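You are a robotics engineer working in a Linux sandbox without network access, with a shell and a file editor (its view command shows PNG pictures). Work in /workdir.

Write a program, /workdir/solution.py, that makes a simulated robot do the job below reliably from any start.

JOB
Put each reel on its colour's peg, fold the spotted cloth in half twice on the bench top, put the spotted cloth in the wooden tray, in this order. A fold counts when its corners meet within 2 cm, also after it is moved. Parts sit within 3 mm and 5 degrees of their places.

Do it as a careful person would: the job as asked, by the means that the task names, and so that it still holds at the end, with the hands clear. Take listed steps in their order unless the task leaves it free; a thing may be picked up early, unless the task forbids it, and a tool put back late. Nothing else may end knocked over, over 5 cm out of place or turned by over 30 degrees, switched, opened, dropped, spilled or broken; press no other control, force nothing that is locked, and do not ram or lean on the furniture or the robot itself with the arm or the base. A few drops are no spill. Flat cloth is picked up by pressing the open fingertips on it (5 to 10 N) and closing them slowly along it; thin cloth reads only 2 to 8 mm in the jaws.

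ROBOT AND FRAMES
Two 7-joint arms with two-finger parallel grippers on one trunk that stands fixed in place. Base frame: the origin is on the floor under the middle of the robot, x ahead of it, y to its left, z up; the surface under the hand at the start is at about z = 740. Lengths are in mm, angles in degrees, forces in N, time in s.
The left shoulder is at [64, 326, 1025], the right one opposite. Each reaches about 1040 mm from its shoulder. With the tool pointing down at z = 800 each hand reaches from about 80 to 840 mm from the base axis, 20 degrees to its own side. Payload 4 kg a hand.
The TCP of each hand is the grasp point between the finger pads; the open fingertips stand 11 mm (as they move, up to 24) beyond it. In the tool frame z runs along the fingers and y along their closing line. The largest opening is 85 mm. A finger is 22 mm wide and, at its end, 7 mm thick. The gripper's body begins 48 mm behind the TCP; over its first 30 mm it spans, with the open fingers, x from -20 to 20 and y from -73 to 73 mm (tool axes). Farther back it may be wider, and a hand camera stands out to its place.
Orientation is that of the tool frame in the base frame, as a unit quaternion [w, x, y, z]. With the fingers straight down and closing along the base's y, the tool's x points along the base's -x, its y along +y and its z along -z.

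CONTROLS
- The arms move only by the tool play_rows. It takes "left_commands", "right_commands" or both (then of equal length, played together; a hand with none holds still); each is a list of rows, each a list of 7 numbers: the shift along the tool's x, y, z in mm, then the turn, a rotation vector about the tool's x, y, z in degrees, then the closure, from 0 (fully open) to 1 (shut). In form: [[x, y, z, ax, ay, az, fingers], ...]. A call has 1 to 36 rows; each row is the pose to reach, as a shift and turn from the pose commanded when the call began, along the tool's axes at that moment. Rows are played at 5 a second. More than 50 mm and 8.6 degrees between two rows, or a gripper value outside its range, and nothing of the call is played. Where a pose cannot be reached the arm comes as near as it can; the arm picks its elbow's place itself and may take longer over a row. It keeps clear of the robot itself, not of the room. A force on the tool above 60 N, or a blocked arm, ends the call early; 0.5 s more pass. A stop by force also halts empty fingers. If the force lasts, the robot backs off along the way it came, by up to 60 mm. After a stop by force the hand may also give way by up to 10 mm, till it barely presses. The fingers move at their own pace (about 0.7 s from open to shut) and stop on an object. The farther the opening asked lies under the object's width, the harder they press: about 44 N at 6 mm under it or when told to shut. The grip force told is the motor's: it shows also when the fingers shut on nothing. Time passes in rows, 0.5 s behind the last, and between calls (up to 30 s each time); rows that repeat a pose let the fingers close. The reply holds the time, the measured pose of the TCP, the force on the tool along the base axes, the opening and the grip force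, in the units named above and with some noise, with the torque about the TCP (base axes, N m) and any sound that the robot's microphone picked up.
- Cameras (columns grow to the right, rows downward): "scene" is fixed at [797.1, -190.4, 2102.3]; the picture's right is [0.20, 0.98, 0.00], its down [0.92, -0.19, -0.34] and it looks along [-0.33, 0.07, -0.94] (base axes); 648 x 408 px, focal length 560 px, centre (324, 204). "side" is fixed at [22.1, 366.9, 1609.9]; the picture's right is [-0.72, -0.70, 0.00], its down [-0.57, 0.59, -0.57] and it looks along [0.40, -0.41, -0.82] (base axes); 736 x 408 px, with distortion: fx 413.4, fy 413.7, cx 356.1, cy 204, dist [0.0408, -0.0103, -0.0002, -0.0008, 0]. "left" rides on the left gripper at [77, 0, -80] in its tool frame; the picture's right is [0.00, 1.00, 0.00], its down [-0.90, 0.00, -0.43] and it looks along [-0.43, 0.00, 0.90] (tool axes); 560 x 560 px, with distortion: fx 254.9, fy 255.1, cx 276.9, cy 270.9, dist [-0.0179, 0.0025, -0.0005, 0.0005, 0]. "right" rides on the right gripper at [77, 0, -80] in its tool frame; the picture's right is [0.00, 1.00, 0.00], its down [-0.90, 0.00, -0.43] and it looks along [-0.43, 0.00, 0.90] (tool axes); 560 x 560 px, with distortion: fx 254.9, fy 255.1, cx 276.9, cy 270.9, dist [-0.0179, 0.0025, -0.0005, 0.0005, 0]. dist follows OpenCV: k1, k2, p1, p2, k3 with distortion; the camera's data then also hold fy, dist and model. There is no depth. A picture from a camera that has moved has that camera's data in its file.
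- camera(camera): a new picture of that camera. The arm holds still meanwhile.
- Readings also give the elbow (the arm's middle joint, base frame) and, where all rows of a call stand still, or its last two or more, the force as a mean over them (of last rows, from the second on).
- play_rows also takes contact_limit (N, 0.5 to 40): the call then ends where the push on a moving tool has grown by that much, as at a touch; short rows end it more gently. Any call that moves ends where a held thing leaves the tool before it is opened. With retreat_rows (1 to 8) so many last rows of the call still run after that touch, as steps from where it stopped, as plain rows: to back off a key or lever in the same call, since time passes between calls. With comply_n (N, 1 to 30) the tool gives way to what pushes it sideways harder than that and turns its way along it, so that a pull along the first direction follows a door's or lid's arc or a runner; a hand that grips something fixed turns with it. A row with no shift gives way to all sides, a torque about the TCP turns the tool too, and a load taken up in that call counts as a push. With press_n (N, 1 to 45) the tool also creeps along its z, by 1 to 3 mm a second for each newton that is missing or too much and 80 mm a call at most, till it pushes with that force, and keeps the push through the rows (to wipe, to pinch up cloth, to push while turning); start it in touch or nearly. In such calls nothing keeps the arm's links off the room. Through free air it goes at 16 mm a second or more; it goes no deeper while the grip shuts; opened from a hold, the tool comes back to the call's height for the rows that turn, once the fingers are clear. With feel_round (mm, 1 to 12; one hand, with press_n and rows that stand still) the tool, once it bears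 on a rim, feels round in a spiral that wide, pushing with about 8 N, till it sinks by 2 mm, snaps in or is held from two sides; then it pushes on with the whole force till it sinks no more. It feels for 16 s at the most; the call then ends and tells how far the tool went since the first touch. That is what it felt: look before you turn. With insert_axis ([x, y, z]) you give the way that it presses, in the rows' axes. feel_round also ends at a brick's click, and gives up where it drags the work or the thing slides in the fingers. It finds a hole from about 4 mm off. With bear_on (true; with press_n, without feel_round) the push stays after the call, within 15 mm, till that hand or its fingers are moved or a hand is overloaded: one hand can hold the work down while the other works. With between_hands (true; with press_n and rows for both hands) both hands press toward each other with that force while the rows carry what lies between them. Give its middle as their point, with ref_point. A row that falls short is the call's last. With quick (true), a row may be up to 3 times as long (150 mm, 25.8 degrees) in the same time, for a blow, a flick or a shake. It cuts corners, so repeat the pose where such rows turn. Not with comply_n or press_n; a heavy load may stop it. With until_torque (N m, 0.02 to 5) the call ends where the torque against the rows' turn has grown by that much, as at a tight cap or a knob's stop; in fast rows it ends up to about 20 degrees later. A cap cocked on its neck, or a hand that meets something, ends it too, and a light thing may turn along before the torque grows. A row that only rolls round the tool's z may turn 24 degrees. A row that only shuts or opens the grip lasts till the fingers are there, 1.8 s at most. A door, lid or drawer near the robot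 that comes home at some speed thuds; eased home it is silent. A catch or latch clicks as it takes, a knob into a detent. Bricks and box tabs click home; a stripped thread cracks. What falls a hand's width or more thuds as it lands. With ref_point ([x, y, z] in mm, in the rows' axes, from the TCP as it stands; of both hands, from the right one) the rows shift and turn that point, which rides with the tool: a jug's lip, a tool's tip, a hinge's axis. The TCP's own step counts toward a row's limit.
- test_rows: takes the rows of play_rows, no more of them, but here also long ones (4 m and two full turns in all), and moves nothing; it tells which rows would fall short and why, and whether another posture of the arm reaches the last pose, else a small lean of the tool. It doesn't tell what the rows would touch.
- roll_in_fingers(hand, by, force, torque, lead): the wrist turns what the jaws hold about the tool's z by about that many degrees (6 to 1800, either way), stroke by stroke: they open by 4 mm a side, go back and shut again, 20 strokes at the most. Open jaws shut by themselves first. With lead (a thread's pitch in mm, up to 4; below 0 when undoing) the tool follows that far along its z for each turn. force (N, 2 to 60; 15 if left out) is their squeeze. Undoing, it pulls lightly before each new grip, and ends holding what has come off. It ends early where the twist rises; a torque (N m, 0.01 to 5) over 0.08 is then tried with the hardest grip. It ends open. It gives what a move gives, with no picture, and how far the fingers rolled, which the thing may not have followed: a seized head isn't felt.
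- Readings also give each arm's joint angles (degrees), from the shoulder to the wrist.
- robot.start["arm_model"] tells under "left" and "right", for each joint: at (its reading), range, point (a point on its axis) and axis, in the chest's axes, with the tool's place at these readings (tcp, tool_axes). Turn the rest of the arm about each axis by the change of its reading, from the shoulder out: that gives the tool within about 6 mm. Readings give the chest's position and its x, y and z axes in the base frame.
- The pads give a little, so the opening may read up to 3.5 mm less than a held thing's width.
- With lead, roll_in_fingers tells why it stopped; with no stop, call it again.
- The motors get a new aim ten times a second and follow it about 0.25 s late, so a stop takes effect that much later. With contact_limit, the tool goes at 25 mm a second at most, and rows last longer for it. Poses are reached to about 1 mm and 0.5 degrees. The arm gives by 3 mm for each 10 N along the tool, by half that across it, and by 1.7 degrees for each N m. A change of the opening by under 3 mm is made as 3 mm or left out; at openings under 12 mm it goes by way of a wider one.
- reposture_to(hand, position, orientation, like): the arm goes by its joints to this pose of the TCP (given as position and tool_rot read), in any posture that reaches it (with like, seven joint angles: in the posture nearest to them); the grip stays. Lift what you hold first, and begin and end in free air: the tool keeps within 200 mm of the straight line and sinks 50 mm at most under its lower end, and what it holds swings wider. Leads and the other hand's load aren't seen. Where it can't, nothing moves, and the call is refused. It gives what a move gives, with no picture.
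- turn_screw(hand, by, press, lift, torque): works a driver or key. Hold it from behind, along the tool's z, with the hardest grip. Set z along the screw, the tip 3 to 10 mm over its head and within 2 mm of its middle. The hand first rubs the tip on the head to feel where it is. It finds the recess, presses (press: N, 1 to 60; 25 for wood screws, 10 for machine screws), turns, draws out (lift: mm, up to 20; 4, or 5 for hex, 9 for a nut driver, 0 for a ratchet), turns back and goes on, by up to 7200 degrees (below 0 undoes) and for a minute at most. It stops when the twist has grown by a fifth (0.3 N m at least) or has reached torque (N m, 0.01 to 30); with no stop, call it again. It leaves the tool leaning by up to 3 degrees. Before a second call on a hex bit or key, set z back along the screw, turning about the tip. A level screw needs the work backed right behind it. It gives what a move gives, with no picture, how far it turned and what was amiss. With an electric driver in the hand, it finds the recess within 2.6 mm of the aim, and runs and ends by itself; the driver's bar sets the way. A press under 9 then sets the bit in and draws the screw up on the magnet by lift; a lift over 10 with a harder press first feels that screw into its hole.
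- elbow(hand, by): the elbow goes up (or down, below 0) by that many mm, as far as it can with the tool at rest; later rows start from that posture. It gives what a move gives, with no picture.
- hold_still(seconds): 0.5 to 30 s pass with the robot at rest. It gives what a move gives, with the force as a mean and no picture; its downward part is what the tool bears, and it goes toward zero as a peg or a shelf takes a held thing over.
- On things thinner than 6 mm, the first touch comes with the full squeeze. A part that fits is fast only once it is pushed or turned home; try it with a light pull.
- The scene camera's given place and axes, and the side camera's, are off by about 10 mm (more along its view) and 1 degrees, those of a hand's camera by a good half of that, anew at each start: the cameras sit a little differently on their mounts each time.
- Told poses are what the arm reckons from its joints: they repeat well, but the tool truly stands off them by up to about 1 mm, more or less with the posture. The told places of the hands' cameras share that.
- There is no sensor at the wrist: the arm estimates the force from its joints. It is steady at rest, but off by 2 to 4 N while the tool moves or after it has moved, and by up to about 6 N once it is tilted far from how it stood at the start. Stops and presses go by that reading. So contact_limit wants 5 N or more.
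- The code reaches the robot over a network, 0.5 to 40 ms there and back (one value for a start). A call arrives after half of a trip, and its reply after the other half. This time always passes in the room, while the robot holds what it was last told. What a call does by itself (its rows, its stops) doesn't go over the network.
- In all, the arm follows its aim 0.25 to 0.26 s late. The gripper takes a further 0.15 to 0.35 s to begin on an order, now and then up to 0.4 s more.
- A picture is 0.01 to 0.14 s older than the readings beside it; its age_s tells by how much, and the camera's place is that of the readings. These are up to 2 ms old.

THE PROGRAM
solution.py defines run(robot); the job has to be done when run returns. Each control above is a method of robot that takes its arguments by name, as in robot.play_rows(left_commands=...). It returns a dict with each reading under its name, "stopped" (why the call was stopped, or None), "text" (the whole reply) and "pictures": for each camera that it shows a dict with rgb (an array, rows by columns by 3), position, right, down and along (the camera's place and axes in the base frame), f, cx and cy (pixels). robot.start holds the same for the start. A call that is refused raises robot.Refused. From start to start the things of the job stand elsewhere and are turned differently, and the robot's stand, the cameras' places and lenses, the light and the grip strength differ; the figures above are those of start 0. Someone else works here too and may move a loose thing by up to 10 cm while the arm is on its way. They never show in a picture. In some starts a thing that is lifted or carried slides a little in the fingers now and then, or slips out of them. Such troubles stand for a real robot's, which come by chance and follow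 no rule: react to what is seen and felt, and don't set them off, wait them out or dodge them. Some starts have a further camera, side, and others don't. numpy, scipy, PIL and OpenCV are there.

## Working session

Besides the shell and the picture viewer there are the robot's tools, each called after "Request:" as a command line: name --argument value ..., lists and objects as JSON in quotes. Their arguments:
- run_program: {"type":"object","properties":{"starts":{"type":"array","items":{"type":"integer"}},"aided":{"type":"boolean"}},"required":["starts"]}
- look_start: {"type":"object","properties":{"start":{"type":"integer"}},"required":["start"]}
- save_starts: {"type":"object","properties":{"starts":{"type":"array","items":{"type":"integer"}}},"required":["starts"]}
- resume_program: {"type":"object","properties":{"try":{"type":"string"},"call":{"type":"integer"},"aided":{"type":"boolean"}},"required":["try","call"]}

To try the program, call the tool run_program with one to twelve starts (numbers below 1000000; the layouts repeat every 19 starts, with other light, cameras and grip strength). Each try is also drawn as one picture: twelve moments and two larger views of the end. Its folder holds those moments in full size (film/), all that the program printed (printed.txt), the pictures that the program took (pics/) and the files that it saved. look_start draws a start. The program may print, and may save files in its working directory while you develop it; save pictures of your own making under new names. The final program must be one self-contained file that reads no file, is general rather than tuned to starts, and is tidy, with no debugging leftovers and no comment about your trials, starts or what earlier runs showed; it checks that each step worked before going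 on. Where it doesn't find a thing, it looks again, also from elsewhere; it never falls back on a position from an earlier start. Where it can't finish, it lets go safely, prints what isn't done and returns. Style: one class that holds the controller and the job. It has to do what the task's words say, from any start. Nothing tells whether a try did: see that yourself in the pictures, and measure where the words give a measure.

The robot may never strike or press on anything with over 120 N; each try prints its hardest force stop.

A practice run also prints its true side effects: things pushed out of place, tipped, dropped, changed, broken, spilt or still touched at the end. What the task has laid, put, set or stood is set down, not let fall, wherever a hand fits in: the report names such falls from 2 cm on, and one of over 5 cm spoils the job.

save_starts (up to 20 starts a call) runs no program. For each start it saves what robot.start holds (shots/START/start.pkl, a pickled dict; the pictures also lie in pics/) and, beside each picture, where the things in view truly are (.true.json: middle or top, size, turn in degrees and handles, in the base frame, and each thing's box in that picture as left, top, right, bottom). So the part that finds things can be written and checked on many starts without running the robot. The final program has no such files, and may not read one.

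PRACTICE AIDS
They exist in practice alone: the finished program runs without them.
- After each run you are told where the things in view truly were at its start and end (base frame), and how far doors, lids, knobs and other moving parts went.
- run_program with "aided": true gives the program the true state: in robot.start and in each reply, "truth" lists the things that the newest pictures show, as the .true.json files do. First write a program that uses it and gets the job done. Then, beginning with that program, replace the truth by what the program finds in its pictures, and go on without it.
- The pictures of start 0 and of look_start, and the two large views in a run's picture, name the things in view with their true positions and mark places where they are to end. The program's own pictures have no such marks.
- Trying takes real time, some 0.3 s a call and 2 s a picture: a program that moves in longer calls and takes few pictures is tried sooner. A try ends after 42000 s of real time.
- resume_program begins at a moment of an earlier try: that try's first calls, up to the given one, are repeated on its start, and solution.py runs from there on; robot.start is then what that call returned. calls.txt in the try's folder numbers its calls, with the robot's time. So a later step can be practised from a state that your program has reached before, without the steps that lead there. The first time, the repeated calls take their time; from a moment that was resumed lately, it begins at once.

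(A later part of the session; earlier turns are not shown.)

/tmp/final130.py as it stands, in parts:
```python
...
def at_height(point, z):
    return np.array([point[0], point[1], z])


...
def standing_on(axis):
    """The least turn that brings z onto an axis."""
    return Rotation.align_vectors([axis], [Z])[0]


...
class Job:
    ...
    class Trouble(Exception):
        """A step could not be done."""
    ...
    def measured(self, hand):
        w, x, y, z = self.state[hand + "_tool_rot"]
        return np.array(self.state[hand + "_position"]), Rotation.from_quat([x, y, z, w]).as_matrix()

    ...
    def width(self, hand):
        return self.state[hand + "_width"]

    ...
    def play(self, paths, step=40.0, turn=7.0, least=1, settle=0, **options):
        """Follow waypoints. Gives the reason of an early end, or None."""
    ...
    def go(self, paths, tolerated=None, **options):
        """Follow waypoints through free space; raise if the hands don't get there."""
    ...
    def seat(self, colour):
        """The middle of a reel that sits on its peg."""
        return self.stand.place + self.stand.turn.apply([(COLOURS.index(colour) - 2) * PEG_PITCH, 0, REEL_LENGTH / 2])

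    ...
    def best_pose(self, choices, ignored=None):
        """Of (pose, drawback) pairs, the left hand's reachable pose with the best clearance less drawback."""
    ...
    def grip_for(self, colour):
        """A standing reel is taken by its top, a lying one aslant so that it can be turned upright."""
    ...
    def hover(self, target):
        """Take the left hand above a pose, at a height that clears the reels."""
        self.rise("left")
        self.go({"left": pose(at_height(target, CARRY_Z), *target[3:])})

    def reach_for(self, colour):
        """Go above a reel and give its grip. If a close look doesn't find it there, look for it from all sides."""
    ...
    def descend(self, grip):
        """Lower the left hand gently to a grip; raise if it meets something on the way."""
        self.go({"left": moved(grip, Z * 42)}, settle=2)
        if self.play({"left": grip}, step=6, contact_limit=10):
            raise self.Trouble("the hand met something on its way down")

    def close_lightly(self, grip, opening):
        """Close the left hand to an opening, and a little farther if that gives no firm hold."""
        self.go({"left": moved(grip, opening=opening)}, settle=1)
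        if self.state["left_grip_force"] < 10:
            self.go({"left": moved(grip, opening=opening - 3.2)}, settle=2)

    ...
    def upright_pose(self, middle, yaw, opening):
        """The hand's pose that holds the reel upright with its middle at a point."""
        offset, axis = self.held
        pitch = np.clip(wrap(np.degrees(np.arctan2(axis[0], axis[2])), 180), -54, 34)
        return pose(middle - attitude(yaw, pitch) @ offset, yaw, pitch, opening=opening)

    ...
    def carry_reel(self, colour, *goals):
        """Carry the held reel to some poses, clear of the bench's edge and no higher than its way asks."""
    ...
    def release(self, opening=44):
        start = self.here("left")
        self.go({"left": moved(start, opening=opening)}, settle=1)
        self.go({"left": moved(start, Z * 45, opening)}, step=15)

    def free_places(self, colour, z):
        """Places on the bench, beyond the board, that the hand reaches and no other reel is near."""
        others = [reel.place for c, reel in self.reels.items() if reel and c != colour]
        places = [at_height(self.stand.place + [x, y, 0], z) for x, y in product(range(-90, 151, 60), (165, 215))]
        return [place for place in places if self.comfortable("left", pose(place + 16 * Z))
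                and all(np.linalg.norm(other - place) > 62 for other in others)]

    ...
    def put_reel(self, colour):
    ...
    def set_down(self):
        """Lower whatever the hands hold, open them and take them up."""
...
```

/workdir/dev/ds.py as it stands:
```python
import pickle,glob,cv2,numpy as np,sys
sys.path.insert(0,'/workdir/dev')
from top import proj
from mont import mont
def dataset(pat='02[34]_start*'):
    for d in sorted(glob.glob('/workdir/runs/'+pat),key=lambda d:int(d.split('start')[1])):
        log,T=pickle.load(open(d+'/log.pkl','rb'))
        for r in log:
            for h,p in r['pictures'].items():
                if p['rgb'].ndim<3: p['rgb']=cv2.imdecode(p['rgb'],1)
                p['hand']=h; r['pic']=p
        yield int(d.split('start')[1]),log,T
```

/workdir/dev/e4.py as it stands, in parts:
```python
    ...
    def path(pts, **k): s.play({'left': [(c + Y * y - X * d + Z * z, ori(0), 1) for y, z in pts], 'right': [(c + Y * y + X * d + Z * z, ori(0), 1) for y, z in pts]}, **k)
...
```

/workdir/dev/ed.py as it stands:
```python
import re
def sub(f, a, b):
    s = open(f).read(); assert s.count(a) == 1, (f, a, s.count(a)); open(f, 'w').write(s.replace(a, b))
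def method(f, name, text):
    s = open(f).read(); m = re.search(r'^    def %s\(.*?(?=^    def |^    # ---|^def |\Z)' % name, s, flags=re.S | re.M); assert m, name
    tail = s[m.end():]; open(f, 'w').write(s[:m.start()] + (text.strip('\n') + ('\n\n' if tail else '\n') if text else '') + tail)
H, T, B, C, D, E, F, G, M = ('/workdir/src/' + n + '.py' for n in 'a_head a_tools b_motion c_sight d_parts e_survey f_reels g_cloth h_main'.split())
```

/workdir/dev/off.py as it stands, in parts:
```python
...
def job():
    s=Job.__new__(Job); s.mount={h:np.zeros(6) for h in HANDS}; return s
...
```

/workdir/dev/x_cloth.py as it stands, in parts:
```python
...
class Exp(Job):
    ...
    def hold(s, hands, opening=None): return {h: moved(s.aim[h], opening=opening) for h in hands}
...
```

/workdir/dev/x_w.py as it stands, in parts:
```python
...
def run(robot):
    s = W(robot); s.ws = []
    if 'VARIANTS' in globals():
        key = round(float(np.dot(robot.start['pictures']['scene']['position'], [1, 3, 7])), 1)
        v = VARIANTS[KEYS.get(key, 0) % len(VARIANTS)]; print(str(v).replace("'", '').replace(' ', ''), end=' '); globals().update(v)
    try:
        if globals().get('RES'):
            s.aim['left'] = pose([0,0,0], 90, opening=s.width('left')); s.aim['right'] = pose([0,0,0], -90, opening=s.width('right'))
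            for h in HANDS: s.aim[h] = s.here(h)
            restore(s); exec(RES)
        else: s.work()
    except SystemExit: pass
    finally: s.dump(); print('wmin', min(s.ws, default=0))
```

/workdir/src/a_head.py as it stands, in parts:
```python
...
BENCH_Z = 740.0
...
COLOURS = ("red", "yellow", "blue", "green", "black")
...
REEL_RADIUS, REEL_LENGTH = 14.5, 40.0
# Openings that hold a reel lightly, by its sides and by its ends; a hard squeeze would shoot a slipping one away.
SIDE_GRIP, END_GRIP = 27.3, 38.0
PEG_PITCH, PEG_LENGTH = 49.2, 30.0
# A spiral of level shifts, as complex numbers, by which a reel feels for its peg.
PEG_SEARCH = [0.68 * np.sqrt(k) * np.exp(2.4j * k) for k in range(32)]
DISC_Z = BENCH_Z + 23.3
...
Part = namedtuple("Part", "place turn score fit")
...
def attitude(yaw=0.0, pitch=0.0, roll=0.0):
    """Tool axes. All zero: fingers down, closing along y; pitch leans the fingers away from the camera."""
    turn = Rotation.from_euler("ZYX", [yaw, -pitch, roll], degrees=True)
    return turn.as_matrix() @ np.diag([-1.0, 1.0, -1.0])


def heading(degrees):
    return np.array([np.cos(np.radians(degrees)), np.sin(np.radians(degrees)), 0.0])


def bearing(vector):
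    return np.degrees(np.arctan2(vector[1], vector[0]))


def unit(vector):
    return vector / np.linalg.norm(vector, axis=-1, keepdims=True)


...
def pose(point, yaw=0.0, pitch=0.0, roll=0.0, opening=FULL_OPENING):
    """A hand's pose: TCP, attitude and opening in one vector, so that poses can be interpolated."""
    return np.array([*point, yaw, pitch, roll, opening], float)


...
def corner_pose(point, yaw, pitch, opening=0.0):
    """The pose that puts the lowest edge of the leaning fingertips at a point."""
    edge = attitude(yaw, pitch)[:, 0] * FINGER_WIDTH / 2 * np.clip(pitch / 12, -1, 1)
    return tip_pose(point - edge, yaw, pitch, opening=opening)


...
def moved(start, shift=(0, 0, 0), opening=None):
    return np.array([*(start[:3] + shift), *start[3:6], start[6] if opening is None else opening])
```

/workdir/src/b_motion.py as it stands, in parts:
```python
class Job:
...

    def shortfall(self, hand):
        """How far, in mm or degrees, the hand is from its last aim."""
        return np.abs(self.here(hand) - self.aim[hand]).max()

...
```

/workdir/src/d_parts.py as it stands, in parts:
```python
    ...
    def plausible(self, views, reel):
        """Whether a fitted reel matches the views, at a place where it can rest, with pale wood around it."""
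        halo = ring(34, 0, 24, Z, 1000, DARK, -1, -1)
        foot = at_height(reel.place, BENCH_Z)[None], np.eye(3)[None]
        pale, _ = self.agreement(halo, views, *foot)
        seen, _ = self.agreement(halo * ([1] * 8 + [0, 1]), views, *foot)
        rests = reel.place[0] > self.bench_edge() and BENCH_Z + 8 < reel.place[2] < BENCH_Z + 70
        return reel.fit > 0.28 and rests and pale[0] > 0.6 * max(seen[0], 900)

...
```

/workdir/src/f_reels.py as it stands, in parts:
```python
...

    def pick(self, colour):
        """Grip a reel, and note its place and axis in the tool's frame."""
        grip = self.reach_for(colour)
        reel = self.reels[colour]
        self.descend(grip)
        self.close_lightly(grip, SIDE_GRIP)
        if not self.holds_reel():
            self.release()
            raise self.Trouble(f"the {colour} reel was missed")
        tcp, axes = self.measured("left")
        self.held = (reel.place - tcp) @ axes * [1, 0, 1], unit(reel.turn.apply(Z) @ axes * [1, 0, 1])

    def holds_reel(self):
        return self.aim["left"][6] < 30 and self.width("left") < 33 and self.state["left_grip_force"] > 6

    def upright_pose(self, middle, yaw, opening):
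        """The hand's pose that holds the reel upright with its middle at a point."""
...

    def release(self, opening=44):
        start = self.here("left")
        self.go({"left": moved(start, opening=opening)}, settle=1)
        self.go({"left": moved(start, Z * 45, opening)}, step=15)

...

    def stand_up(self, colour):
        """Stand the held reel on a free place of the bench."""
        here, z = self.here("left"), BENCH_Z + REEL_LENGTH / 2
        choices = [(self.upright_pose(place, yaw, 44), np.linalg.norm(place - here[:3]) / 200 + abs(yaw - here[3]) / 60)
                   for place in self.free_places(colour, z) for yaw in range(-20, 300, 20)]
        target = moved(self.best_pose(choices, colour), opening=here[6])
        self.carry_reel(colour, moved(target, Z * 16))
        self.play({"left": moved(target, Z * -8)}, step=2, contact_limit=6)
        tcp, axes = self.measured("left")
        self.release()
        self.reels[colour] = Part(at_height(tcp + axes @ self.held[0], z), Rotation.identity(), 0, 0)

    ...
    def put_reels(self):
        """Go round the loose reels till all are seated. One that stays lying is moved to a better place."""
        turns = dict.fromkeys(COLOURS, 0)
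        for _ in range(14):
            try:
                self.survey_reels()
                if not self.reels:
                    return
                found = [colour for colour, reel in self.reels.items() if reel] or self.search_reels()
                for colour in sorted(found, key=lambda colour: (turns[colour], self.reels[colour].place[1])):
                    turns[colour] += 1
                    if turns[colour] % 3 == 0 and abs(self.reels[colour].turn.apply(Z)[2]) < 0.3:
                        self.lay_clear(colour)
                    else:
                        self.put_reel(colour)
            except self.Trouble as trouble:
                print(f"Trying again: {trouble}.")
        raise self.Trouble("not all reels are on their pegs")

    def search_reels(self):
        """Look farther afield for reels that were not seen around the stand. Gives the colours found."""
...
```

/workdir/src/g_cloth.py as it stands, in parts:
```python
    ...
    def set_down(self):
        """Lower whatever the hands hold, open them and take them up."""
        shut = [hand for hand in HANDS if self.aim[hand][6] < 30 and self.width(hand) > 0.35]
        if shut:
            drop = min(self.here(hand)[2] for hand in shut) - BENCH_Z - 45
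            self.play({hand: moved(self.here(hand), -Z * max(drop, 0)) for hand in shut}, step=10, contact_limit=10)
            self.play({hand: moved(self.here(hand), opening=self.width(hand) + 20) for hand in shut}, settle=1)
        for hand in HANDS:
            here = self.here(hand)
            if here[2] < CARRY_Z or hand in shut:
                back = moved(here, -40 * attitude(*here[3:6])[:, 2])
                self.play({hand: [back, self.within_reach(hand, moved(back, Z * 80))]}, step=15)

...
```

```bash
cd /workdir; python3 - <<'EOF'
import sys; sys.path.insert(0,'dev')
from ed import *
method(F,'lay_clear','''
    def end_grip(self, colour):
        """The grip that takes a lying reel by its ends, leaning away from what stands beside it."""
        reel = self.reels[colour]
        yaws = (bearing(reel.turn.apply(Z)) + np.array([90, 270]) + 40) % 360 - 40
        return self.best_pose([(corner_pose(reel.place - depth * Z, yaw, pitch, 54), abs(pitch) / 12 + 7 - depth)
                               for yaw in yaws for pitch in (0, -20, 20, -34, 34, -46) for depth in (7, 3)], colour)

    def lay_clear(self, colour):
        """Take a lying reel by its ends, and lay it down where the fingers have room at its sides."""
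        reel, grip = self.reels[colour], self.end_grip(colour)
        offset = (reel.place - grip[:3]) @ attitude(*grip[3:6])
        choices = [(pose(place - attitude(yaw, grip[4]) @ offset, yaw, grip[4], opening=54),
                    np.linalg.norm(place - reel.place) / 200 + abs(yaw - grip[3]) / 90)
                   for place in self.free_places(colour, BENCH_Z + REEL_RADIUS) for yaw in (0, 90, 180, 270)
                   if place[1] > self.stand.place[1] + 200]
        target = self.best_pose(choices, colour)
        self.hover(grip)
        self.descend(grip)
        self.close_lightly(grip, END_GRIP)
        target = moved(target, opening=self.aim["left"][6])
        self.hover(target)
        self.go({"left": moved(target, Z * 16)})
        self.play({"left": moved(target, Z * -6)}, step=2, contact_limit=6)
        self.release(54)
''')
EOF
cat > dev/t_cover.py <<'EOF'
import sys; sys.path.insert(0,'/workdir/dev')
from off import *
s=job(); s.shoulder={'left':np.array([64,326,1025.])}; s.can_reach=lambda *a,**k: True
import functools
hand_surface=functools.lru_cache(None)(hand_surface)
for stand in ((435,110),(385,160),(535,10)):
  s.stand=Part(np.array([*stand,763.3]),Rotation.identity(),0,0)
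  for colour in ('blue',):
    s.seated=[c for c in COLOURS if c!=colour]; print(stand,colour,'rows: side/gap; columns: axis 0..165 for x=-60, x=-25, x=0, beyond the near end, beyond the far end')
    for name,z,gap in (('+',763.5,0),('+',763.5,8),('+',763.5,20),('-',763.5,0),('-',754.5,14),('-',754.5,30)):
        out=''
        for x in (-60,-25,0):
            for a in range(0,180,15):
                ext=20*abs(np.sin(np.radians(a)))+14.5*abs(np.cos(np.radians(a)))
                y=(25+gap+ext)*(1 if name=='+' else -1)
                s.reels={colour:Part(np.array([stand[0]+x,stand[1]+y,z]),standing_on(heading(a)),0,0)}
                c='X'
                try: s.grip_for(colour); c='.'
                except s.Trouble:
                    try: s.end_grip(colour); c='e'
                    except s.Trouble: pass
                out+=c
            out+=' '
        print(' ',name,gap,out)
    for sign in (-1,1):
        out=''
        for y in (-30,0,30):
            for a in range(0,180,15):
                ext=20*abs(np.cos(np.radians(a)))+14.5*abs(np.sin(np.radians(a)))
                s.reels={colour:Part(np.array([stand[0]+sign*(141+ext),stand[1]+y,754.5]),standing_on(heading(a)),0,0)}
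                c='X'
                try: s.grip_for(colour); c='.'
                except s.Trouble:
                    try: s.end_grip(colour); c='e'
                    except s.Trouble: pass
                out+=c
            out+=' '
        print('  end',sign,out)
    for y in (40,-40):
        out=''
        for x in (-98,-74,-49,-25,0):
            s.reels={colour:Part(np.array([stand[0]+x,stand[1]+y,769.]),Rotation.identity(),0,0)}
            try: s.grip_for(colour); out+='.'
            except s.Trouble: out+='X'
        print('  standing',y,out)
    out=''
    for x,y,z,ax in ((0,18,778,X),(0,-18,778,X),(-17,0,778,Y),(0,0,783+10,Z),(0,0,813,Z),(-25,0,815,Y),(0,22,783,Z)):
        s.reels={colour:Part(np.array([stand[0]+x,stand[1]+y,z],float),standing_on(ax) if ax is not Z else Rotation.identity(),0,0)}; c='X'
        try: s.grip_for(colour); c='.'
        except s.Trouble:
            try: s.end_grip(colour); c='e'
            except s.Trouble: pass
        out+=c
    print('  on stand',out)
EOF
time python3 dev/t_cover.py
```

```text
(435, 110) blue rows: side/gap; columns: axis 0..165 for x=-60, x=-25, x=0, beyond the near end, beyond the far end
  + 0 ee......XXee ee.......eee ee........ee 
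  + 8 e.......eeee e........eee e........... 
  + 20 ..........ee .........e.. ............ 
  - 0 ee.........e ee.........e ee.........e 
  - 14 ee.......... ee.......... e........... 
  - 30 ............ ............ ............ 
  end -1 e.........e. X......eee.. X.....ee..ee 
  end 1 ..........ee ............ ............ 
  standing 40 .....
  standing -40 .....
  on stand ..e....
(385, 160) blue rows: side/gap; columns: axis 0..165 for x=-60, x=-25, x=0, beyond the near end, beyond the far end
  + 0 eX.....XXXee ee.....XXeee ee......Xeee 
  + 8 e......eeeee e.......eeee ee.......... 
  + 20 ..........ee ........ee.. ............ 
  - 0 ee.........e ee.........e ee.........e 
  - 14 ee.......... ee.......... e........... 
  - 30 ............ ............ ............ 
  end -1 e.........e. X......eee.. X.....ee..eX 
  end 1 ............ ............ ............ 
  standing 40 .....
  standing -40 .....
  on stand ..e....
(535, 10) blue rows: side/gap; columns: axis 0..165 for x=-60, x=-25, x=0, beyond the near end, beyond the far end
  + 0 ee.........e ee.........e ee.........e 
  + 8 e..........e e..........e e........... 
  + 20 ............ ............ ............ 
  - 0 ee........ee ee.........e ee......Xeee 
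  - 14 ee.........e ee........e. e......X.ee. 
  - 30 ............ ...........e ........eeee 
  end -1 ............ ............ ............ 
  end 1 X.e.e.ee..XX X..ee..eee.. eee.......e. 
  standing 40 .....
  standing -40 .....
  on stand ..e....
real	0m16.246s
user	0m16.160s
sys	0m0.047s
```

```bash
cd /workdir; python3 - <<'EOF'
import sys; sys.path.insert(0,'dev')
from ed import *
method(F,'end_grip','''
    def end_grip(self, colour):
        """The grip that takes a lying reel by its ends, leaning away from what stands beside it."""
        reel = self.reels[colour]
        yaws = (bearing(reel.turn.apply(Z)) + np.array([90, 270]) + 40) % 360 - 40
        choices = [(corner_pose(reel.place - depth * Z, yaw + twist, pitch, 54),
                    abs(pitch) / 12 + abs(twist) / 2 + 7 - depth)
                   for yaw, twist, pitch, depth in product(yaws, (0, -10, 10), range(-44, 34, 11), (7, 2))]
        return self.best_pose(choices, colour)
''')
EOF
time python3 dev/t_cover.py
```

```text
(435, 110) blue rows: side/gap; columns: axis 0..165 for x=-60, x=-25, x=0, beyond the near end, beyond the far end
  + 0 ee......Xeee ee.......eee ee........ee 
  + 8 e.......eeee e........eee e........... 
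  + 20 ..........ee .........e.. ............ 
  - 0 ee.........e ee.........e ee.........e 
  - 14 ee.......... ee.......... e........... 
  - 30 ............ ............ ............ 
  end -1 e.........e. e......eee.. e.....ee..ee 
  end 1 ..........ee ............ ............ 
  standing 40 .....
  standing -40 .....
  on stand ..e....
(385, 160) blue rows: side/gap; columns: axis 0..165 for x=-60, x=-25, x=0, beyond the near end, beyond the far end
  + 0 ee.....XXeee ee.....Xeeee ee......eeee 
  + 8 e......eeeee e.......eeee ee.......... 
  + 20 ..........ee ........ee.. ............ 
  - 0 ee.........e ee.........e ee.........e 
  - 14 ee.......... ee.......... e........... 
  - 30 ............ ............ ............ 
  end -1 e.........e. e......eee.. X.....ee..ee 
  end 1 ............ ............ ............ 
  standing 40 .....
  standing -40 .....
  on stand ..e....
(535, 10) blue rows: side/gap; columns: axis 0..165 for x=-60, x=-25, x=0, beyond the near end, beyond the far end
  + 0 ee.........e ee.........e ee.........e 
  + 8 e..........e e..........e e........... 
  + 20 ............ ............ ............ 
  - 0 ee........ee ee.........e ee......eeee 
  - 14 ee.........e ee........e. e......e.ee. 
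  - 30 ............ ...........e ........eeee 
  end -1 ............ ............ ............ 
  end 1 e.e.e.ee..XX e..ee..eee.. eee.......e. 
  standing 40 .....
  standing -40 .....
  on stand ..e....
real	0m24.485s
user	0m24.186s
sys	0m0.076s
```

```bash
cd /workdir; python3 - <<'EOF'
import sys; sys.path.insert(0,'dev')
from ed import *
method(F,'end_grip','''
    def any_grip(self, colour):
        """A grip on a lying reel, by its ends or its sides, that leans away from what stands beside it."""
        reel, choices = self.reels[colour], []
        for turn, twist, pitch, depth in product(range(0, 360, 90), (0, -10, 10), range(-44, 34, 11), (7, 2)):
            yaw = (bearing(reel.turn.apply(Z)) + turn + twist + 40) % 360 - 40
            opening = GRIP_PLAY + (END_GRIP if turn % 180 else SIDE_GRIP)
            choices.append((corner_pose(reel.place - depth * Z, yaw, pitch, opening),
                            abs(pitch) / 12 + abs(twist) / 2 - depth))
        return self.best_pose(choices, colour)
''')
method(F,'lay_clear','''
    def lay_clear(self, colour):
        """Take a lying reel that can't be turned upright where it is, and lay it down on a free place."""
        reel, grip = self.reels[colour], self.any_grip(colour)
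        offset = (reel.place - grip[:3]) @ attitude(*grip[3:6])
        choices = [(pose(place - attitude(yaw, grip[4]) @ offset, yaw, *grip[4:]),
                    np.linalg.norm(place - reel.place) / 200 + abs(yaw - grip[3]) / 90)
                   for place in self.free_places(colour, BENCH_Z + REEL_RADIUS) for yaw in range(0, 360, 90)
                   if place[1] > self.stand.place[1] + 200]
        target = self.best_pose(choices, colour)
        self.hover(grip)
        self.take(colour, grip, grip[6] - GRIP_PLAY)
        self.put_on_bench(colour, target)
        self.release(grip[6])
''')
method(F,'close_lightly','''
    def take(self, colour, grip, opening):
        """Go down to a grip and close to an opening, or a little farther if that gives no firm hold."""
        self.descend(grip)
        self.go({"left": moved(grip, opening=opening)}, settle=1)
        if self.state["left_grip_force"] < 10:
            self.go({"left": moved(grip, opening=opening - 3.2)}, settle=2)
        if not self.holds_reel():
            self.release(grip[6])
            raise self.Trouble(f"the {colour} reel was missed")
''')
method(F,'pick','''
    def pick(self, colour):
        """Grip a reel by its sides, and note its place and axis in the tool's frame."""
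        self.take(colour, self.reach_for(colour), SIDE_GRIP)
        reel, (tcp, axes) = self.reels[colour], self.measured("left")
        self.held = (reel.place - tcp) @ axes * [1, 0, 1], unit(reel.turn.apply(Z) @ axes * [1, 0, 1])
''')
method(F,'holds_reel','''
    def holds_reel(self):
        return self.state["left_grip_force"] > 6 and self.width("left") < self.aim["left"][6] + 8
''')
method(F,'stand_up','''
    def put_on_bench(self, colour, target):
        """Carry the held reel over a pose, and lower it till it touches."""
        target = moved(target, opening=self.aim["left"][6])
        self.carry_reel(colour, moved(target, Z * 16))
        self.play({"left": moved(target, Z * -8)}, step=2, contact_limit=6)

    def stand_up(self, colour):
        """Stand the held reel on a free place of the bench."""
        here, z = self.here("left"), BENCH_Z + REEL_LENGTH / 2
        choices = [(self.upright_pose(place, yaw, 44), np.linalg.norm(place - here[:3]) / 200 + abs(yaw - here[3]) / 60)
                   for place in self.free_places(colour, z) for yaw in range(-20, 300, 20)]
        self.put_on_bench(colour, self.best_pose(choices, colour))
        tcp, axes = self.measured("left")
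        self.release(44)
        self.reels[colour] = Part(at_height(tcp + axes @ self.held[0], z), Rotation.identity(), 0, 0)
''')
sub(F,'def release(self, opening=44):','def release(self, opening):')
sub(F,'''            raise
        finally:
            if self.holds_reel():
                self.set_down()
''','''            raise
''')
sub(F,'''                    if turns[colour] % 3 == 0 and abs(self.reels[colour].turn.apply(Z)[2]) < 0.3:''','''                    if turns[colour] % 3 == 0 and abs(self.reels[colour].turn.apply(Z)[2]) < 0.4:''')
sub(F,'''                        self.put_reel(colour)
            except self.Trouble as trouble:
                print(f"Trying again: {trouble}.")
''','''                        self.put_reel(colour)
            except self.Trouble as trouble:
                print(f"Trying again: {trouble}.")
                if self.grips("left"):
                    self.set_down()
''')
sub(F,'for _ in range(14):','for _ in range(20):')
sub(F,'''return self.state["left_grip_force"] > 6 and self.width("left")''','''return self.grips("left") and self.width("left")''')
sub(B,'''    def shortfall(self, hand):''','''    def grips(self, hand):
        return self.state[hand + "_grip_force"] > 6 and self.width(hand) > 0.35

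    def shortfall(self, hand):''')
sub(G,'''if self.aim[hand][6] < 30 and self.width(hand) > 0.35]''','''if self.grips(hand)]''')
sub(H,'''SIDE_GRIP, END_GRIP = 27.3, 38.0
''','''SIDE_GRIP, END_GRIP = 27.3, 38.0
# How much wider the fingers stand as they go down to a reel.
GRIP_PLAY = 16.0
''')
sub(D,'''        return reel.fit > 0.28 and rests and pale[0] > 0.6 * max(seen[0], 900)''','''        free = all(np.linalg.norm(reel.place - self.seat(colour)) > 24 for colour in self.seated)
        return reel.fit > 0.28 and rests and free and pale[0] > 0.6 * max(seen[0], 900)''')
EOF
grep -n "def take\|\.take(" dev/dbg.py dev/lib.py dev/x_*.py | head -20; grep -n "def grips\|grips(" src/*.py
```

```text
dev/dbg.py:7:        super().__init__(robot); s.T = {}; s.log = []; s.take(robot.start)
dev/dbg.py:8:    def take(s, r):
dev/dbg.py:11:        r = s.robot.camera(camera=hand); s.take(r)
dev/lib.py:5:        s.take(robot.camera(camera='scene')); T = s.T['spotted cloth']; C = np.array(T['own_corners']).astype(int)
dev/lib.py:32:    s.take(s.robot.camera(camera='scene')); T = s.T['spotted cloth']; return np.array(T['own_corners']), np.array(T['corners'])
dev/lib.py:37:    s.take(s.robot.camera(camera='scene')); s.cloth_middle = np.array(s.T['spotted cloth']['centre'])
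dev/x_c.py:5:        s.take(robot.camera(camera='scene')); T = s.T['spotted cloth']; C = np.array(T['own_corners']).astype(int)
dev/x_c.py:7:    s.take(robot.camera(camera='scene')); C0 = np.array(s.T['spotted cloth']['own_corners'])[1, :2].astype(int)
dev/x_p.py:6:            s.take(s.robot.camera(camera='left')); c = a[0]; k = COLOURS.index(c) - 2
dev/x_p.py:7:            if c not in s.now: s.take(s.robot.camera(camera='scene'))
dev/x_p.py:13:            s.take(s.robot.camera(camera='left')); c = a[0]; k = COLOURS.index(c) - 2; t = s.T[c]; st = s.T['reel stand']; peg = np.array(st['centre']) + heading(st['yaw'] + 90) * k * PEG_PITCH
dev/x_t.py:4:        s.take(robot.camera(camera='scene')); T = s.T['spotted cloth']; C = np.array(T['own_corners']).astype(int)
src/b_motion.py:34:    def grips(self, hand):
src/f_reels.py:133:        return self.grips("left") and self.width("left") < self.aim["left"][6] + 8
src/f_reels.py:340:                if self.grips("left"):
src/g_cloth.py:77:        shut = [hand for hand in HANDS if self.grips(hand)]
```

```bash
cd /workdir && ls && wc -l src/*.py solution.py && cmp solution.py /tmp/final130.py && echo same && cat src/f_reels.py
```

```text
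__pycache__
dev
exp
final.py
mk.sh
pics
runs
shots
solution.py
src
start0
view
   143 src/a_head.py
   188 src/a_tools.py
   134 src/b_motion.py
   184 src/c_sight.py
   136 src/d_parts.py
    38 src/e_survey.py
   352 src/f_reels.py
   352 src/g_cloth.py
    37 src/h_main.py
  1525 solution.py
  3089 total
same

    # ------------------------------------------------------------------ the reels

    def seat(self, colour):
        """The middle of a reel that sits on its peg."""
        return self.stand.place + self.stand.turn.apply([(COLOURS.index(colour) - 2) * PEG_PITCH, 0, REEL_LENGTH / 2])

    def views_around(self, point, height):
        return self.look_down("left", point, height, (270, 180, 90), 14)

    def locate_stand(self):
        for offset in ((-30, 300), (0, 450), (150, 300), (-150, 300), (0, -400)):
            middle = self.cloth_middle + [*offset, 0]
            self.stand = self.find_stand(self.look_down("left", middle, 330, (240, 120), 5), middle)
            if self.stand:
                return
        raise self.Trouble("the reel stand is nowhere to be seen")

    def is_seated(self, colour, views):
        shape = reel_shape(colour)
        reel = self.fit(shape[shape[:, 2] > 5], views, self.seat(colour), self.stand.turn, [1, 1, 0.5, 0, 0, 0], 4)
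        return reel.fit > 0.4 and np.linalg.norm(reel.place - self.seat(colour)) < 5

    def survey_stand(self):
        """Note the stand's pose and which reels sit on their pegs. Gives the views."""
        views = self.views_around(self.stand.place + 55 * Y, 250)
        self.seated = [colour for colour in COLOURS if self.is_seated(colour, views)]
        if not self.seated:
            self.stand = self.find_stand(views, self.stand.place) or self.stand
        empty = [colour for colour in COLOURS if colour not in self.seated]
        if len(empty) > 2:
            self.stand = self.fit(stand_shape(empty), views, self.stand.place, self.stand.turn, [2, 2, 2, 4, 1, 1], 16)
        return views

    def survey_reels(self):
        """Note where the reels are that don't sit on their pegs."""
        views = [self.without_stand(view) for view in self.survey_stand()]
        self.reels = {colour: self.find_reel(colour, views, self.stand.place + 70 * Y, 260)
                      for colour in COLOURS if colour not in self.seated}

    def clearance(self, target, ignored=None):
        """How far the gripper at a pose keeps from the bench, the board, the pegs and the reels."""
        points = target[:3] + hand_surface(target[6]) @ attitude(*target[3:6]).T
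        local = self.stand.turn.inv().apply(points - self.stand.place)
        over_board = np.all(np.abs(points[:, :2] - self.stand.place[:2] - [0, 40]) < [145, 90], axis=1)
        gaps = [4 + points[:, 2] - np.where(over_board, BOARD_Z, BENCH_Z),
                np.linalg.norm((np.abs(local - [0, 0, -7]) - [120, 20, 7]).clip(0), axis=1)]
        bodies = [(reel.place, reel.turn, REEL_RADIUS) for c, reel in self.reels.items() if reel and c != ignored]
        bodies += [(self.seat(c), self.stand.turn, REEL_RADIUS if c in self.seated else 4) for c in COLOURS]
        for place, turn, radius in bodies:
            local = turn.inv().apply(points - place)
            gaps.append(np.hypot((np.linalg.norm(local[:, :2], axis=1) - radius).clip(0),
                                 (np.abs(local[:, 2]) - REEL_LENGTH / 2).clip(0)))
        return min(gap.min() for gap in gaps)

    def comfortable(self, hand, target):
        """Whether the arm is neither cramped nor stretched at a pose and above it."""
        lengths = [np.linalg.norm(self.stretch(hand, moved(target, Z * z))) for z in (0, 90)]
        return 268 < min(lengths) and max(lengths) < 720

    def best_pose(self, choices, ignored=None):
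        """Of (pose, drawback) pairs, the left hand's reachable pose with the best clearance less drawback."""
        rated = []
        for target, drawback in choices:
            room = self.comfortable("left", target) and self.clearance(target, ignored)
            if room > 1:
                rated.append((drawback - min(room, 12), target))
        for _, target in sorted(rated, key=lambda pair: pair[0])[:8]:
            if self.can_reach({"left": [moved(target, Z * 90), target]}):
                return target
        raise self.Trouble("no room for the hand")

    def grip_for(self, colour):
        """A standing reel is taken by its top, a lying one aslant so that it can be turned upright."""
        reel = self.reels[colour]
        axis = reel.turn.apply(Z)
        if abs(axis[2]) > 0.75:
            yaws = range(-20, 300, 10) if axis[2] > 0.99 else (bearing(axis) + np.array([70, 90, 270, 290])) % 360
            choices = [(pose(reel.place + 16 * axis, yaw, pitch, opening=46), abs(yaw - 180) / 60 + abs(pitch) / 4)
                       for yaw in yaws for pitch in (0, -12, 12, -24, 24)]
        else:
            yaws = (bearing(axis) + np.array([0, 180]) + 40) % 360 - 40
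            choices = [(corner_pose(reel.place - depth * Z - 6 * np.sign(pitch) * heading(yaw), yaw, pitch, 44),
                        drawback + 2 * (11 - depth))
                       for yaw in yaws for pitch, drawback in ((32, 0), (-50, 2), (24, 4), (-42, 6))
                       for depth in (11, 4)]
        return self.best_pose(choices, colour)

    def hover(self, target):
        """Take the left hand above a pose, at a height that clears the reels."""
        self.rise("left")
        self.go({"left": pose(at_height(target, CARRY_Z), *target[3:])})

    def reach_for(self, colour):
        """Go above a reel and give its grip. If a close look doesn't find it there, look for it from all sides."""
        for _ in range(2):
            grip, reel = self.grip_for(colour), self.reels[colour]
            self.hover(moved(grip, opening=FULL_OPENING))
            view = self.without_stand(self.look_from("left", moved(grip, Z * 48, FULL_OPENING)))
            again = self.fit(reel_shape(colour), [view], reel.place, reel.turn, [2, 2, 0, 0, 0, 0], 8)
            if again.fit > 0.3 and np.linalg.norm(again.place - reel.place) < 4:
                return grip
            self.note("again", colour)
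            views = [self.without_stand(view) for view in self.views_around(reel.place, 210)]
            self.reels[colour] = self.find_reel(colour, views, reel.place, 150)
            if not self.reels[colour]:
                break
        raise self.Trouble(f"the {colour} reel is not where it was seen")

    def descend(self, grip):
        """Lower the left hand gently to a grip; raise if it meets something on the way."""
        self.go({"left": moved(grip, Z * 42)}, settle=2)
        if self.play({"left": grip}, step=6, contact_limit=10):
            raise self.Trouble("the hand met something on its way down")

    def take(self, colour, grip, opening):
        """Go down to a grip and close to an opening, or a little farther if that gives no firm hold."""
        self.descend(grip)
        self.go({"left": moved(grip, opening=opening)}, settle=1)
        if self.state["left_grip_force"] < 10:
            self.go({"left": moved(grip, opening=opening - 3.2)}, settle=2)
        if not self.holds_reel():
            self.release(grip[6])
            raise self.Trouble(f"the {colour} reel was missed")

    def pick(self, colour):
        """Grip a reel by its sides, and note its place and axis in the tool's frame."""
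        self.take(colour, self.reach_for(colour), SIDE_GRIP)
        reel, (tcp, axes) = self.reels[colour], self.measured("left")
        self.held = (reel.place - tcp) @ axes * [1, 0, 1], unit(reel.turn.apply(Z) @ axes * [1, 0, 1])

    def holds_reel(self):
        return self.grips("left") and self.width("left") < self.aim["left"][6] + 8

    def upright_pose(self, middle, yaw, opening):
        """The hand's pose that holds the reel upright with its middle at a point."""
        offset, axis = self.held
        pitch = np.clip(wrap(np.degrees(np.arctan2(axis[0], axis[2])), 180), -54, 34)
        return pose(middle - attitude(yaw, pitch) @ offset, yaw, pitch, opening=opening)

    def low_way(self, colour, start, end):
        """The lowest level way on which the held reel passes clear from over one pose to over another."""
        for height in np.linspace(start[2], max(start[2], CARRY_Z), 12):
            way = [pose(at_height(point, height), *point[3:]) for point in (start, end)]
            if all(self.clearance(moved(point, Z * -16), colour) > 9 for point in np.linspace(*way, 20)):
                break
        self.note("carry", height)
        return way

    def carry_reel(self, colour, *goals):
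        """Carry the held reel to some poses, clear of the bench's edge and no higher than its way asks."""
        lifted = moved(self.here("left"), Z * 12)
        inward = self.bench_edge() + 70 - lifted[0]
        way = self.low_way(colour, lifted, moved(lifted, X * inward)) if inward > 5 else []
        way += self.low_way(colour, way[-1] if way else lifted, goals[0])
        stop = self.play({"left": [*way, *goals]}, step=25, settle=1)
        if not self.holds_reel():
            raise self.Trouble(f"the {colour} reel slipped out of the fingers")
        if stop:
            raise self.Trouble(f"the {colour} reel was stopped on its way ({stop})")

    def release(self, opening):
        start = self.here("left")
        self.go({"left": moved(start, opening=opening)}, settle=1)
        self.go({"left": moved(start, Z * 45, opening)}, step=15)

    def free_places(self, colour, z):
        """Places on the bench, beyond the board, that the hand reaches and no other reel is near."""
        others = [reel.place for c, reel in self.reels.items() if reel and c != colour]
        places = [at_height(self.stand.place + [x, y, 0], z) for x, y in product(range(-90, 151, 60), (165, 215))]
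        return [place for place in places if self.comfortable("left", pose(place + 16 * Z))
                and all(np.linalg.norm(other - place) > 62 for other in others)]

    def put_on_bench(self, colour, target):
        """Carry the held reel over a pose, and lower it till it touches."""
        target = moved(target, opening=self.aim["left"][6])
        self.carry_reel(colour, moved(target, Z * 16))
        self.play({"left": moved(target, Z * -8)}, step=2, contact_limit=6)

    def stand_up(self, colour):
        """Stand the held reel on a free place of the bench."""
        here, z = self.here("left"), BENCH_Z + REEL_LENGTH / 2
        choices = [(self.upright_pose(place, yaw, 44), np.linalg.norm(place - here[:3]) / 200 + abs(yaw - here[3]) / 60)
                   for place in self.free_places(colour, z) for yaw in range(-20, 300, 20)]
        self.put_on_bench(colour, self.best_pose(choices, colour))
        tcp, axes = self.measured("left")
        self.release(44)
        self.reels[colour] = Part(at_height(tcp + axes @ self.held[0], z), Rotation.identity(), 0, 0)

    def any_grip(self, colour):
        """A grip on a lying reel, by its ends or its sides, that leans away from what stands beside it."""
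        reel, choices = self.reels[colour], []
        for turn, twist, pitch, depth in product(range(0, 360, 90), (0, -10, 10), range(-44, 34, 11), (7, 2)):
            yaw = (bearing(reel.turn.apply(Z)) + turn + twist + 40) % 360 - 40
            opening = GRIP_PLAY + (END_GRIP if turn % 180 else SIDE_GRIP)
            choices.append((corner_pose(reel.place - depth * Z, yaw, pitch, opening),
                            abs(pitch) / 12 + abs(twist) / 2 - depth))
        return self.best_pose(choices, colour)

    def lay_clear(self, colour):
        """Take a lying reel that can't be turned upright where it is, and lay it down on a free place."""
        reel, grip = self.reels[colour], self.any_grip(colour)
        offset = (reel.place - grip[:3]) @ attitude(*grip[3:6])
        choices = [(pose(place - attitude(yaw, grip[4]) @ offset, yaw, *grip[4:]),
                    np.linalg.norm(place - reel.place) / 200 + abs(yaw - grip[3]) / 90)
                   for place in self.free_places(colour, BENCH_Z + REEL_RADIUS) for yaw in range(0, 360, 90)
                   if place[1] > self.stand.place[1] + 200]
        target = self.best_pose(choices, colour)
        self.hover(grip)
        self.take(colour, grip, grip[6] - GRIP_PLAY)
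        self.put_on_bench(colour, target)
        self.release(grip[6])

    def set_on_peg(self, colour):
        """Lower the held reel onto its peg. Where it meets the peg's tip, lift it and try a little to the side."""
        row = bearing(self.stand.turn.apply(X))
        choices = [(self.upright_pose(self.seat(colour), (row + yaw + 40) % 360 - 40, 40), abs(yaw - 180) / 60)
                   for yaw in (0, 20, 140, 160, 180, 200, 220)]
        target = moved(self.best_pose(choices, colour), opening=self.aim["left"][6])
        over = moved(target, Z * (PEG_LENGTH + 20))
        self.carry_reel(colour, moved(over, Y * np.copysign(48, self.here("left")[1] - over[1])), over)
        self.note("carried", colour, self.held)
        for shift in PEG_SEARCH:
            trial = moved(target, (shift.real, shift.imag, 0))
            self.go({"left": pose(at_height(trial, self.here("left")[2]), *trial[3:])}, settle=1)
            stop = self.play({"left": moved(trial, Z * -7)}, step=2.5, contact_limit=6)
            self.note("felt", colour, target, stop)
            if not stop or not self.holds_reel():
                break
            if self.here("left")[2] < target[2] + PEG_LENGTH / 2:
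                self.note("inserted", colour, (PEG_SEARCH.index(shift), self.here("left")[:3] - target[:3]))
                self.stand = self.stand._replace(place=self.stand.place + 0.7 * flat(self.here("left") - target))
                self.release(40)
                self.seated.append(colour)
                del self.reels[colour]
                return
            self.go({"left": moved(self.here("left"), Z * 4)})
        raise self.Trouble(f"the {colour} reel does not go onto its peg")

    def put_reel(self, colour):
        try:
            self.pick(colour)
            if abs(self.reels[colour].turn.apply(Z)[2]) > 0.99:
                self.set_on_peg(colour)
            else:
                self.stand_up(colour)
        except self.Trouble:
            if self.holds_reel():
                self.stand_up(colour)
            raise

    def right_stand(self):
        """Take a stand that lies on its side by its middle peg, and turn it up onto the place where its base was."""
        axis = self.stand.turn.apply(Z)
        peg, base = self.stand.place + 18 * axis, self.stand.place - 14 * axis
        yaw = (bearing(axis) + 220) % 360 - 40
        grip = corner_pose(peg - 8 * Z - 3 * heading(yaw), yaw, 34, opening=22)
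        self.hover(grip)
        self.descend(grip)
        self.go({"left": moved(grip, opening=0)}, settle=1)
        tcp, axes = self.measured("left")
        way = []
        for angle in np.radians(np.linspace(0, 88, 9)):
            height = BOARD_Z + 10 + 20 * np.cos(angle) + 32 * np.sin(angle)
            point = at_height(peg + (base - peg) * np.sin(angle), height)
            pitch = grip[4] - np.degrees(angle)
            way.append(pose(point - attitude(yaw, pitch) @ ((peg - tcp) @ axes), yaw, pitch, opening=0))
        self.go({"left": way}, step=6, turn=5)
        self.play({"left": moved(way[-1], Z * -14)}, step=2, contact_limit=6)
        self.release(22)

    def nudge_stand(self):
        """Push a stand that rides on a rail of its frame toward its low side, so that it drops in."""
        row, axis = self.stand.turn.apply([X, Z])
        push = across(row) * np.sign(across(row) @ axis)
        start = tip_pose(at_height(self.stand.place - 38 * push, BOARD_Z + 9), bearing(push) % 360, opening=70)
        self.hover(start)
        self.descend(start)
        self.play({"left": moved(start, 17 * push)}, step=2, contact_limit=10)
        self.go({"left": moved(start, Z * 60)}, step=15)

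    def square_stand(self):
        """Grip the base of a stand that lies level on the rails of its frame, and feel round till it drops in."""
        grip = tip_pose(at_height(self.stand.place, BOARD_Z + 12), 180, opening=58)
        self.hover(grip)
        self.descend(grip)
        self.go({"left": moved(grip, opening=33)}, least=4, settle=2)
        self.play({"left": self.here("left")}, least=4, press_n=8, feel_round=6)
        self.release(58)

    def draw_cloth_clear(self):
        """Slide the cloth along its diagonal, away from the stand."""
        corner = min(self.cloth.corners, key=lambda corner: np.linalg.norm(corner - self.stand.place))
        way = unit(self.cloth_middle - corner)
        start = tip_pose(at_height(self.cloth_middle + 130 * way, BENCH_Z), bearing(way), opening=60)
        self.park("left")
        self.go({"right": moved(start, Z * 120)})
        self.touch_down({"right": start})
        self.play({"right": moved(self.here("right"), 48 * way)}, step=4, press_n=7)
        self.go({"right": moved(self.here("right"), Z * 100)}, step=20)
        self.park("right")

    def seat_stand(self):
        """A stand that is out of its frame is put back, once the cloth is out from under it."""
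        for attempt in range(5):
            self.survey_stand()
            lean = np.degrees(np.arccos(self.stand.turn.apply(Z)[2]))
            self.note("lean", lean)
            if lean < 4 and (attempt == 0 or self.stand.place[2] < DISC_Z + 2.5):
                return
            try:
                if attempt == 0:
                    self.draw_cloth_clear()
                elif lean > 45:
                    self.right_stand()
                elif lean > 4:
                    self.nudge_stand()
                else:
                    self.square_stand()
            except self.Trouble as trouble:
                print(f"Trying again: {trouble}.")

    def put_reels(self):
        """Go round the loose reels till all are seated. One that stays lying is moved to a better place."""
        turns = dict.fromkeys(COLOURS, 0)
        for _ in range(20):
            try:
                self.survey_reels()
                if not self.reels:
                    return
                found = [colour for colour, reel in self.reels.items() if reel] or self.search_reels()
                for colour in sorted(found, key=lambda colour: (turns[colour], self.reels[colour].place[1])):
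                    turns[colour] += 1
                    if turns[colour] % 3 == 0 and abs(self.reels[colour].turn.apply(Z)[2]) < 0.4:
                        self.lay_clear(colour)
                    else:
                        self.put_reel(colour)
            except self.Trouble as trouble:
                print(f"Trying again: {trouble}.")
                if self.grips("left"):
                    self.set_down()
        raise self.Trouble("not all reels are on their pegs")

    def search_reels(self):
        """Look farther afield for reels that were not seen around the stand. Gives the colours found."""
        for offset in ((0, 220), (0, -150), (220, 50), (-100, 50), (0, -350)):
            middle = self.stand.place + [*offset, 0]
            views = [self.without_stand(view) for view in self.views_around(middle, 230)]
            self.reels = {colour: self.find_reel(colour, views, middle, 200) for colour in self.reels}
            if any(self.reels.values()):
                return [colour for colour, reel in self.reels.items() if reel]
        raise self.Trouble(f"the {' and '.join(self.reels)} reel is nowhere to be seen")
```

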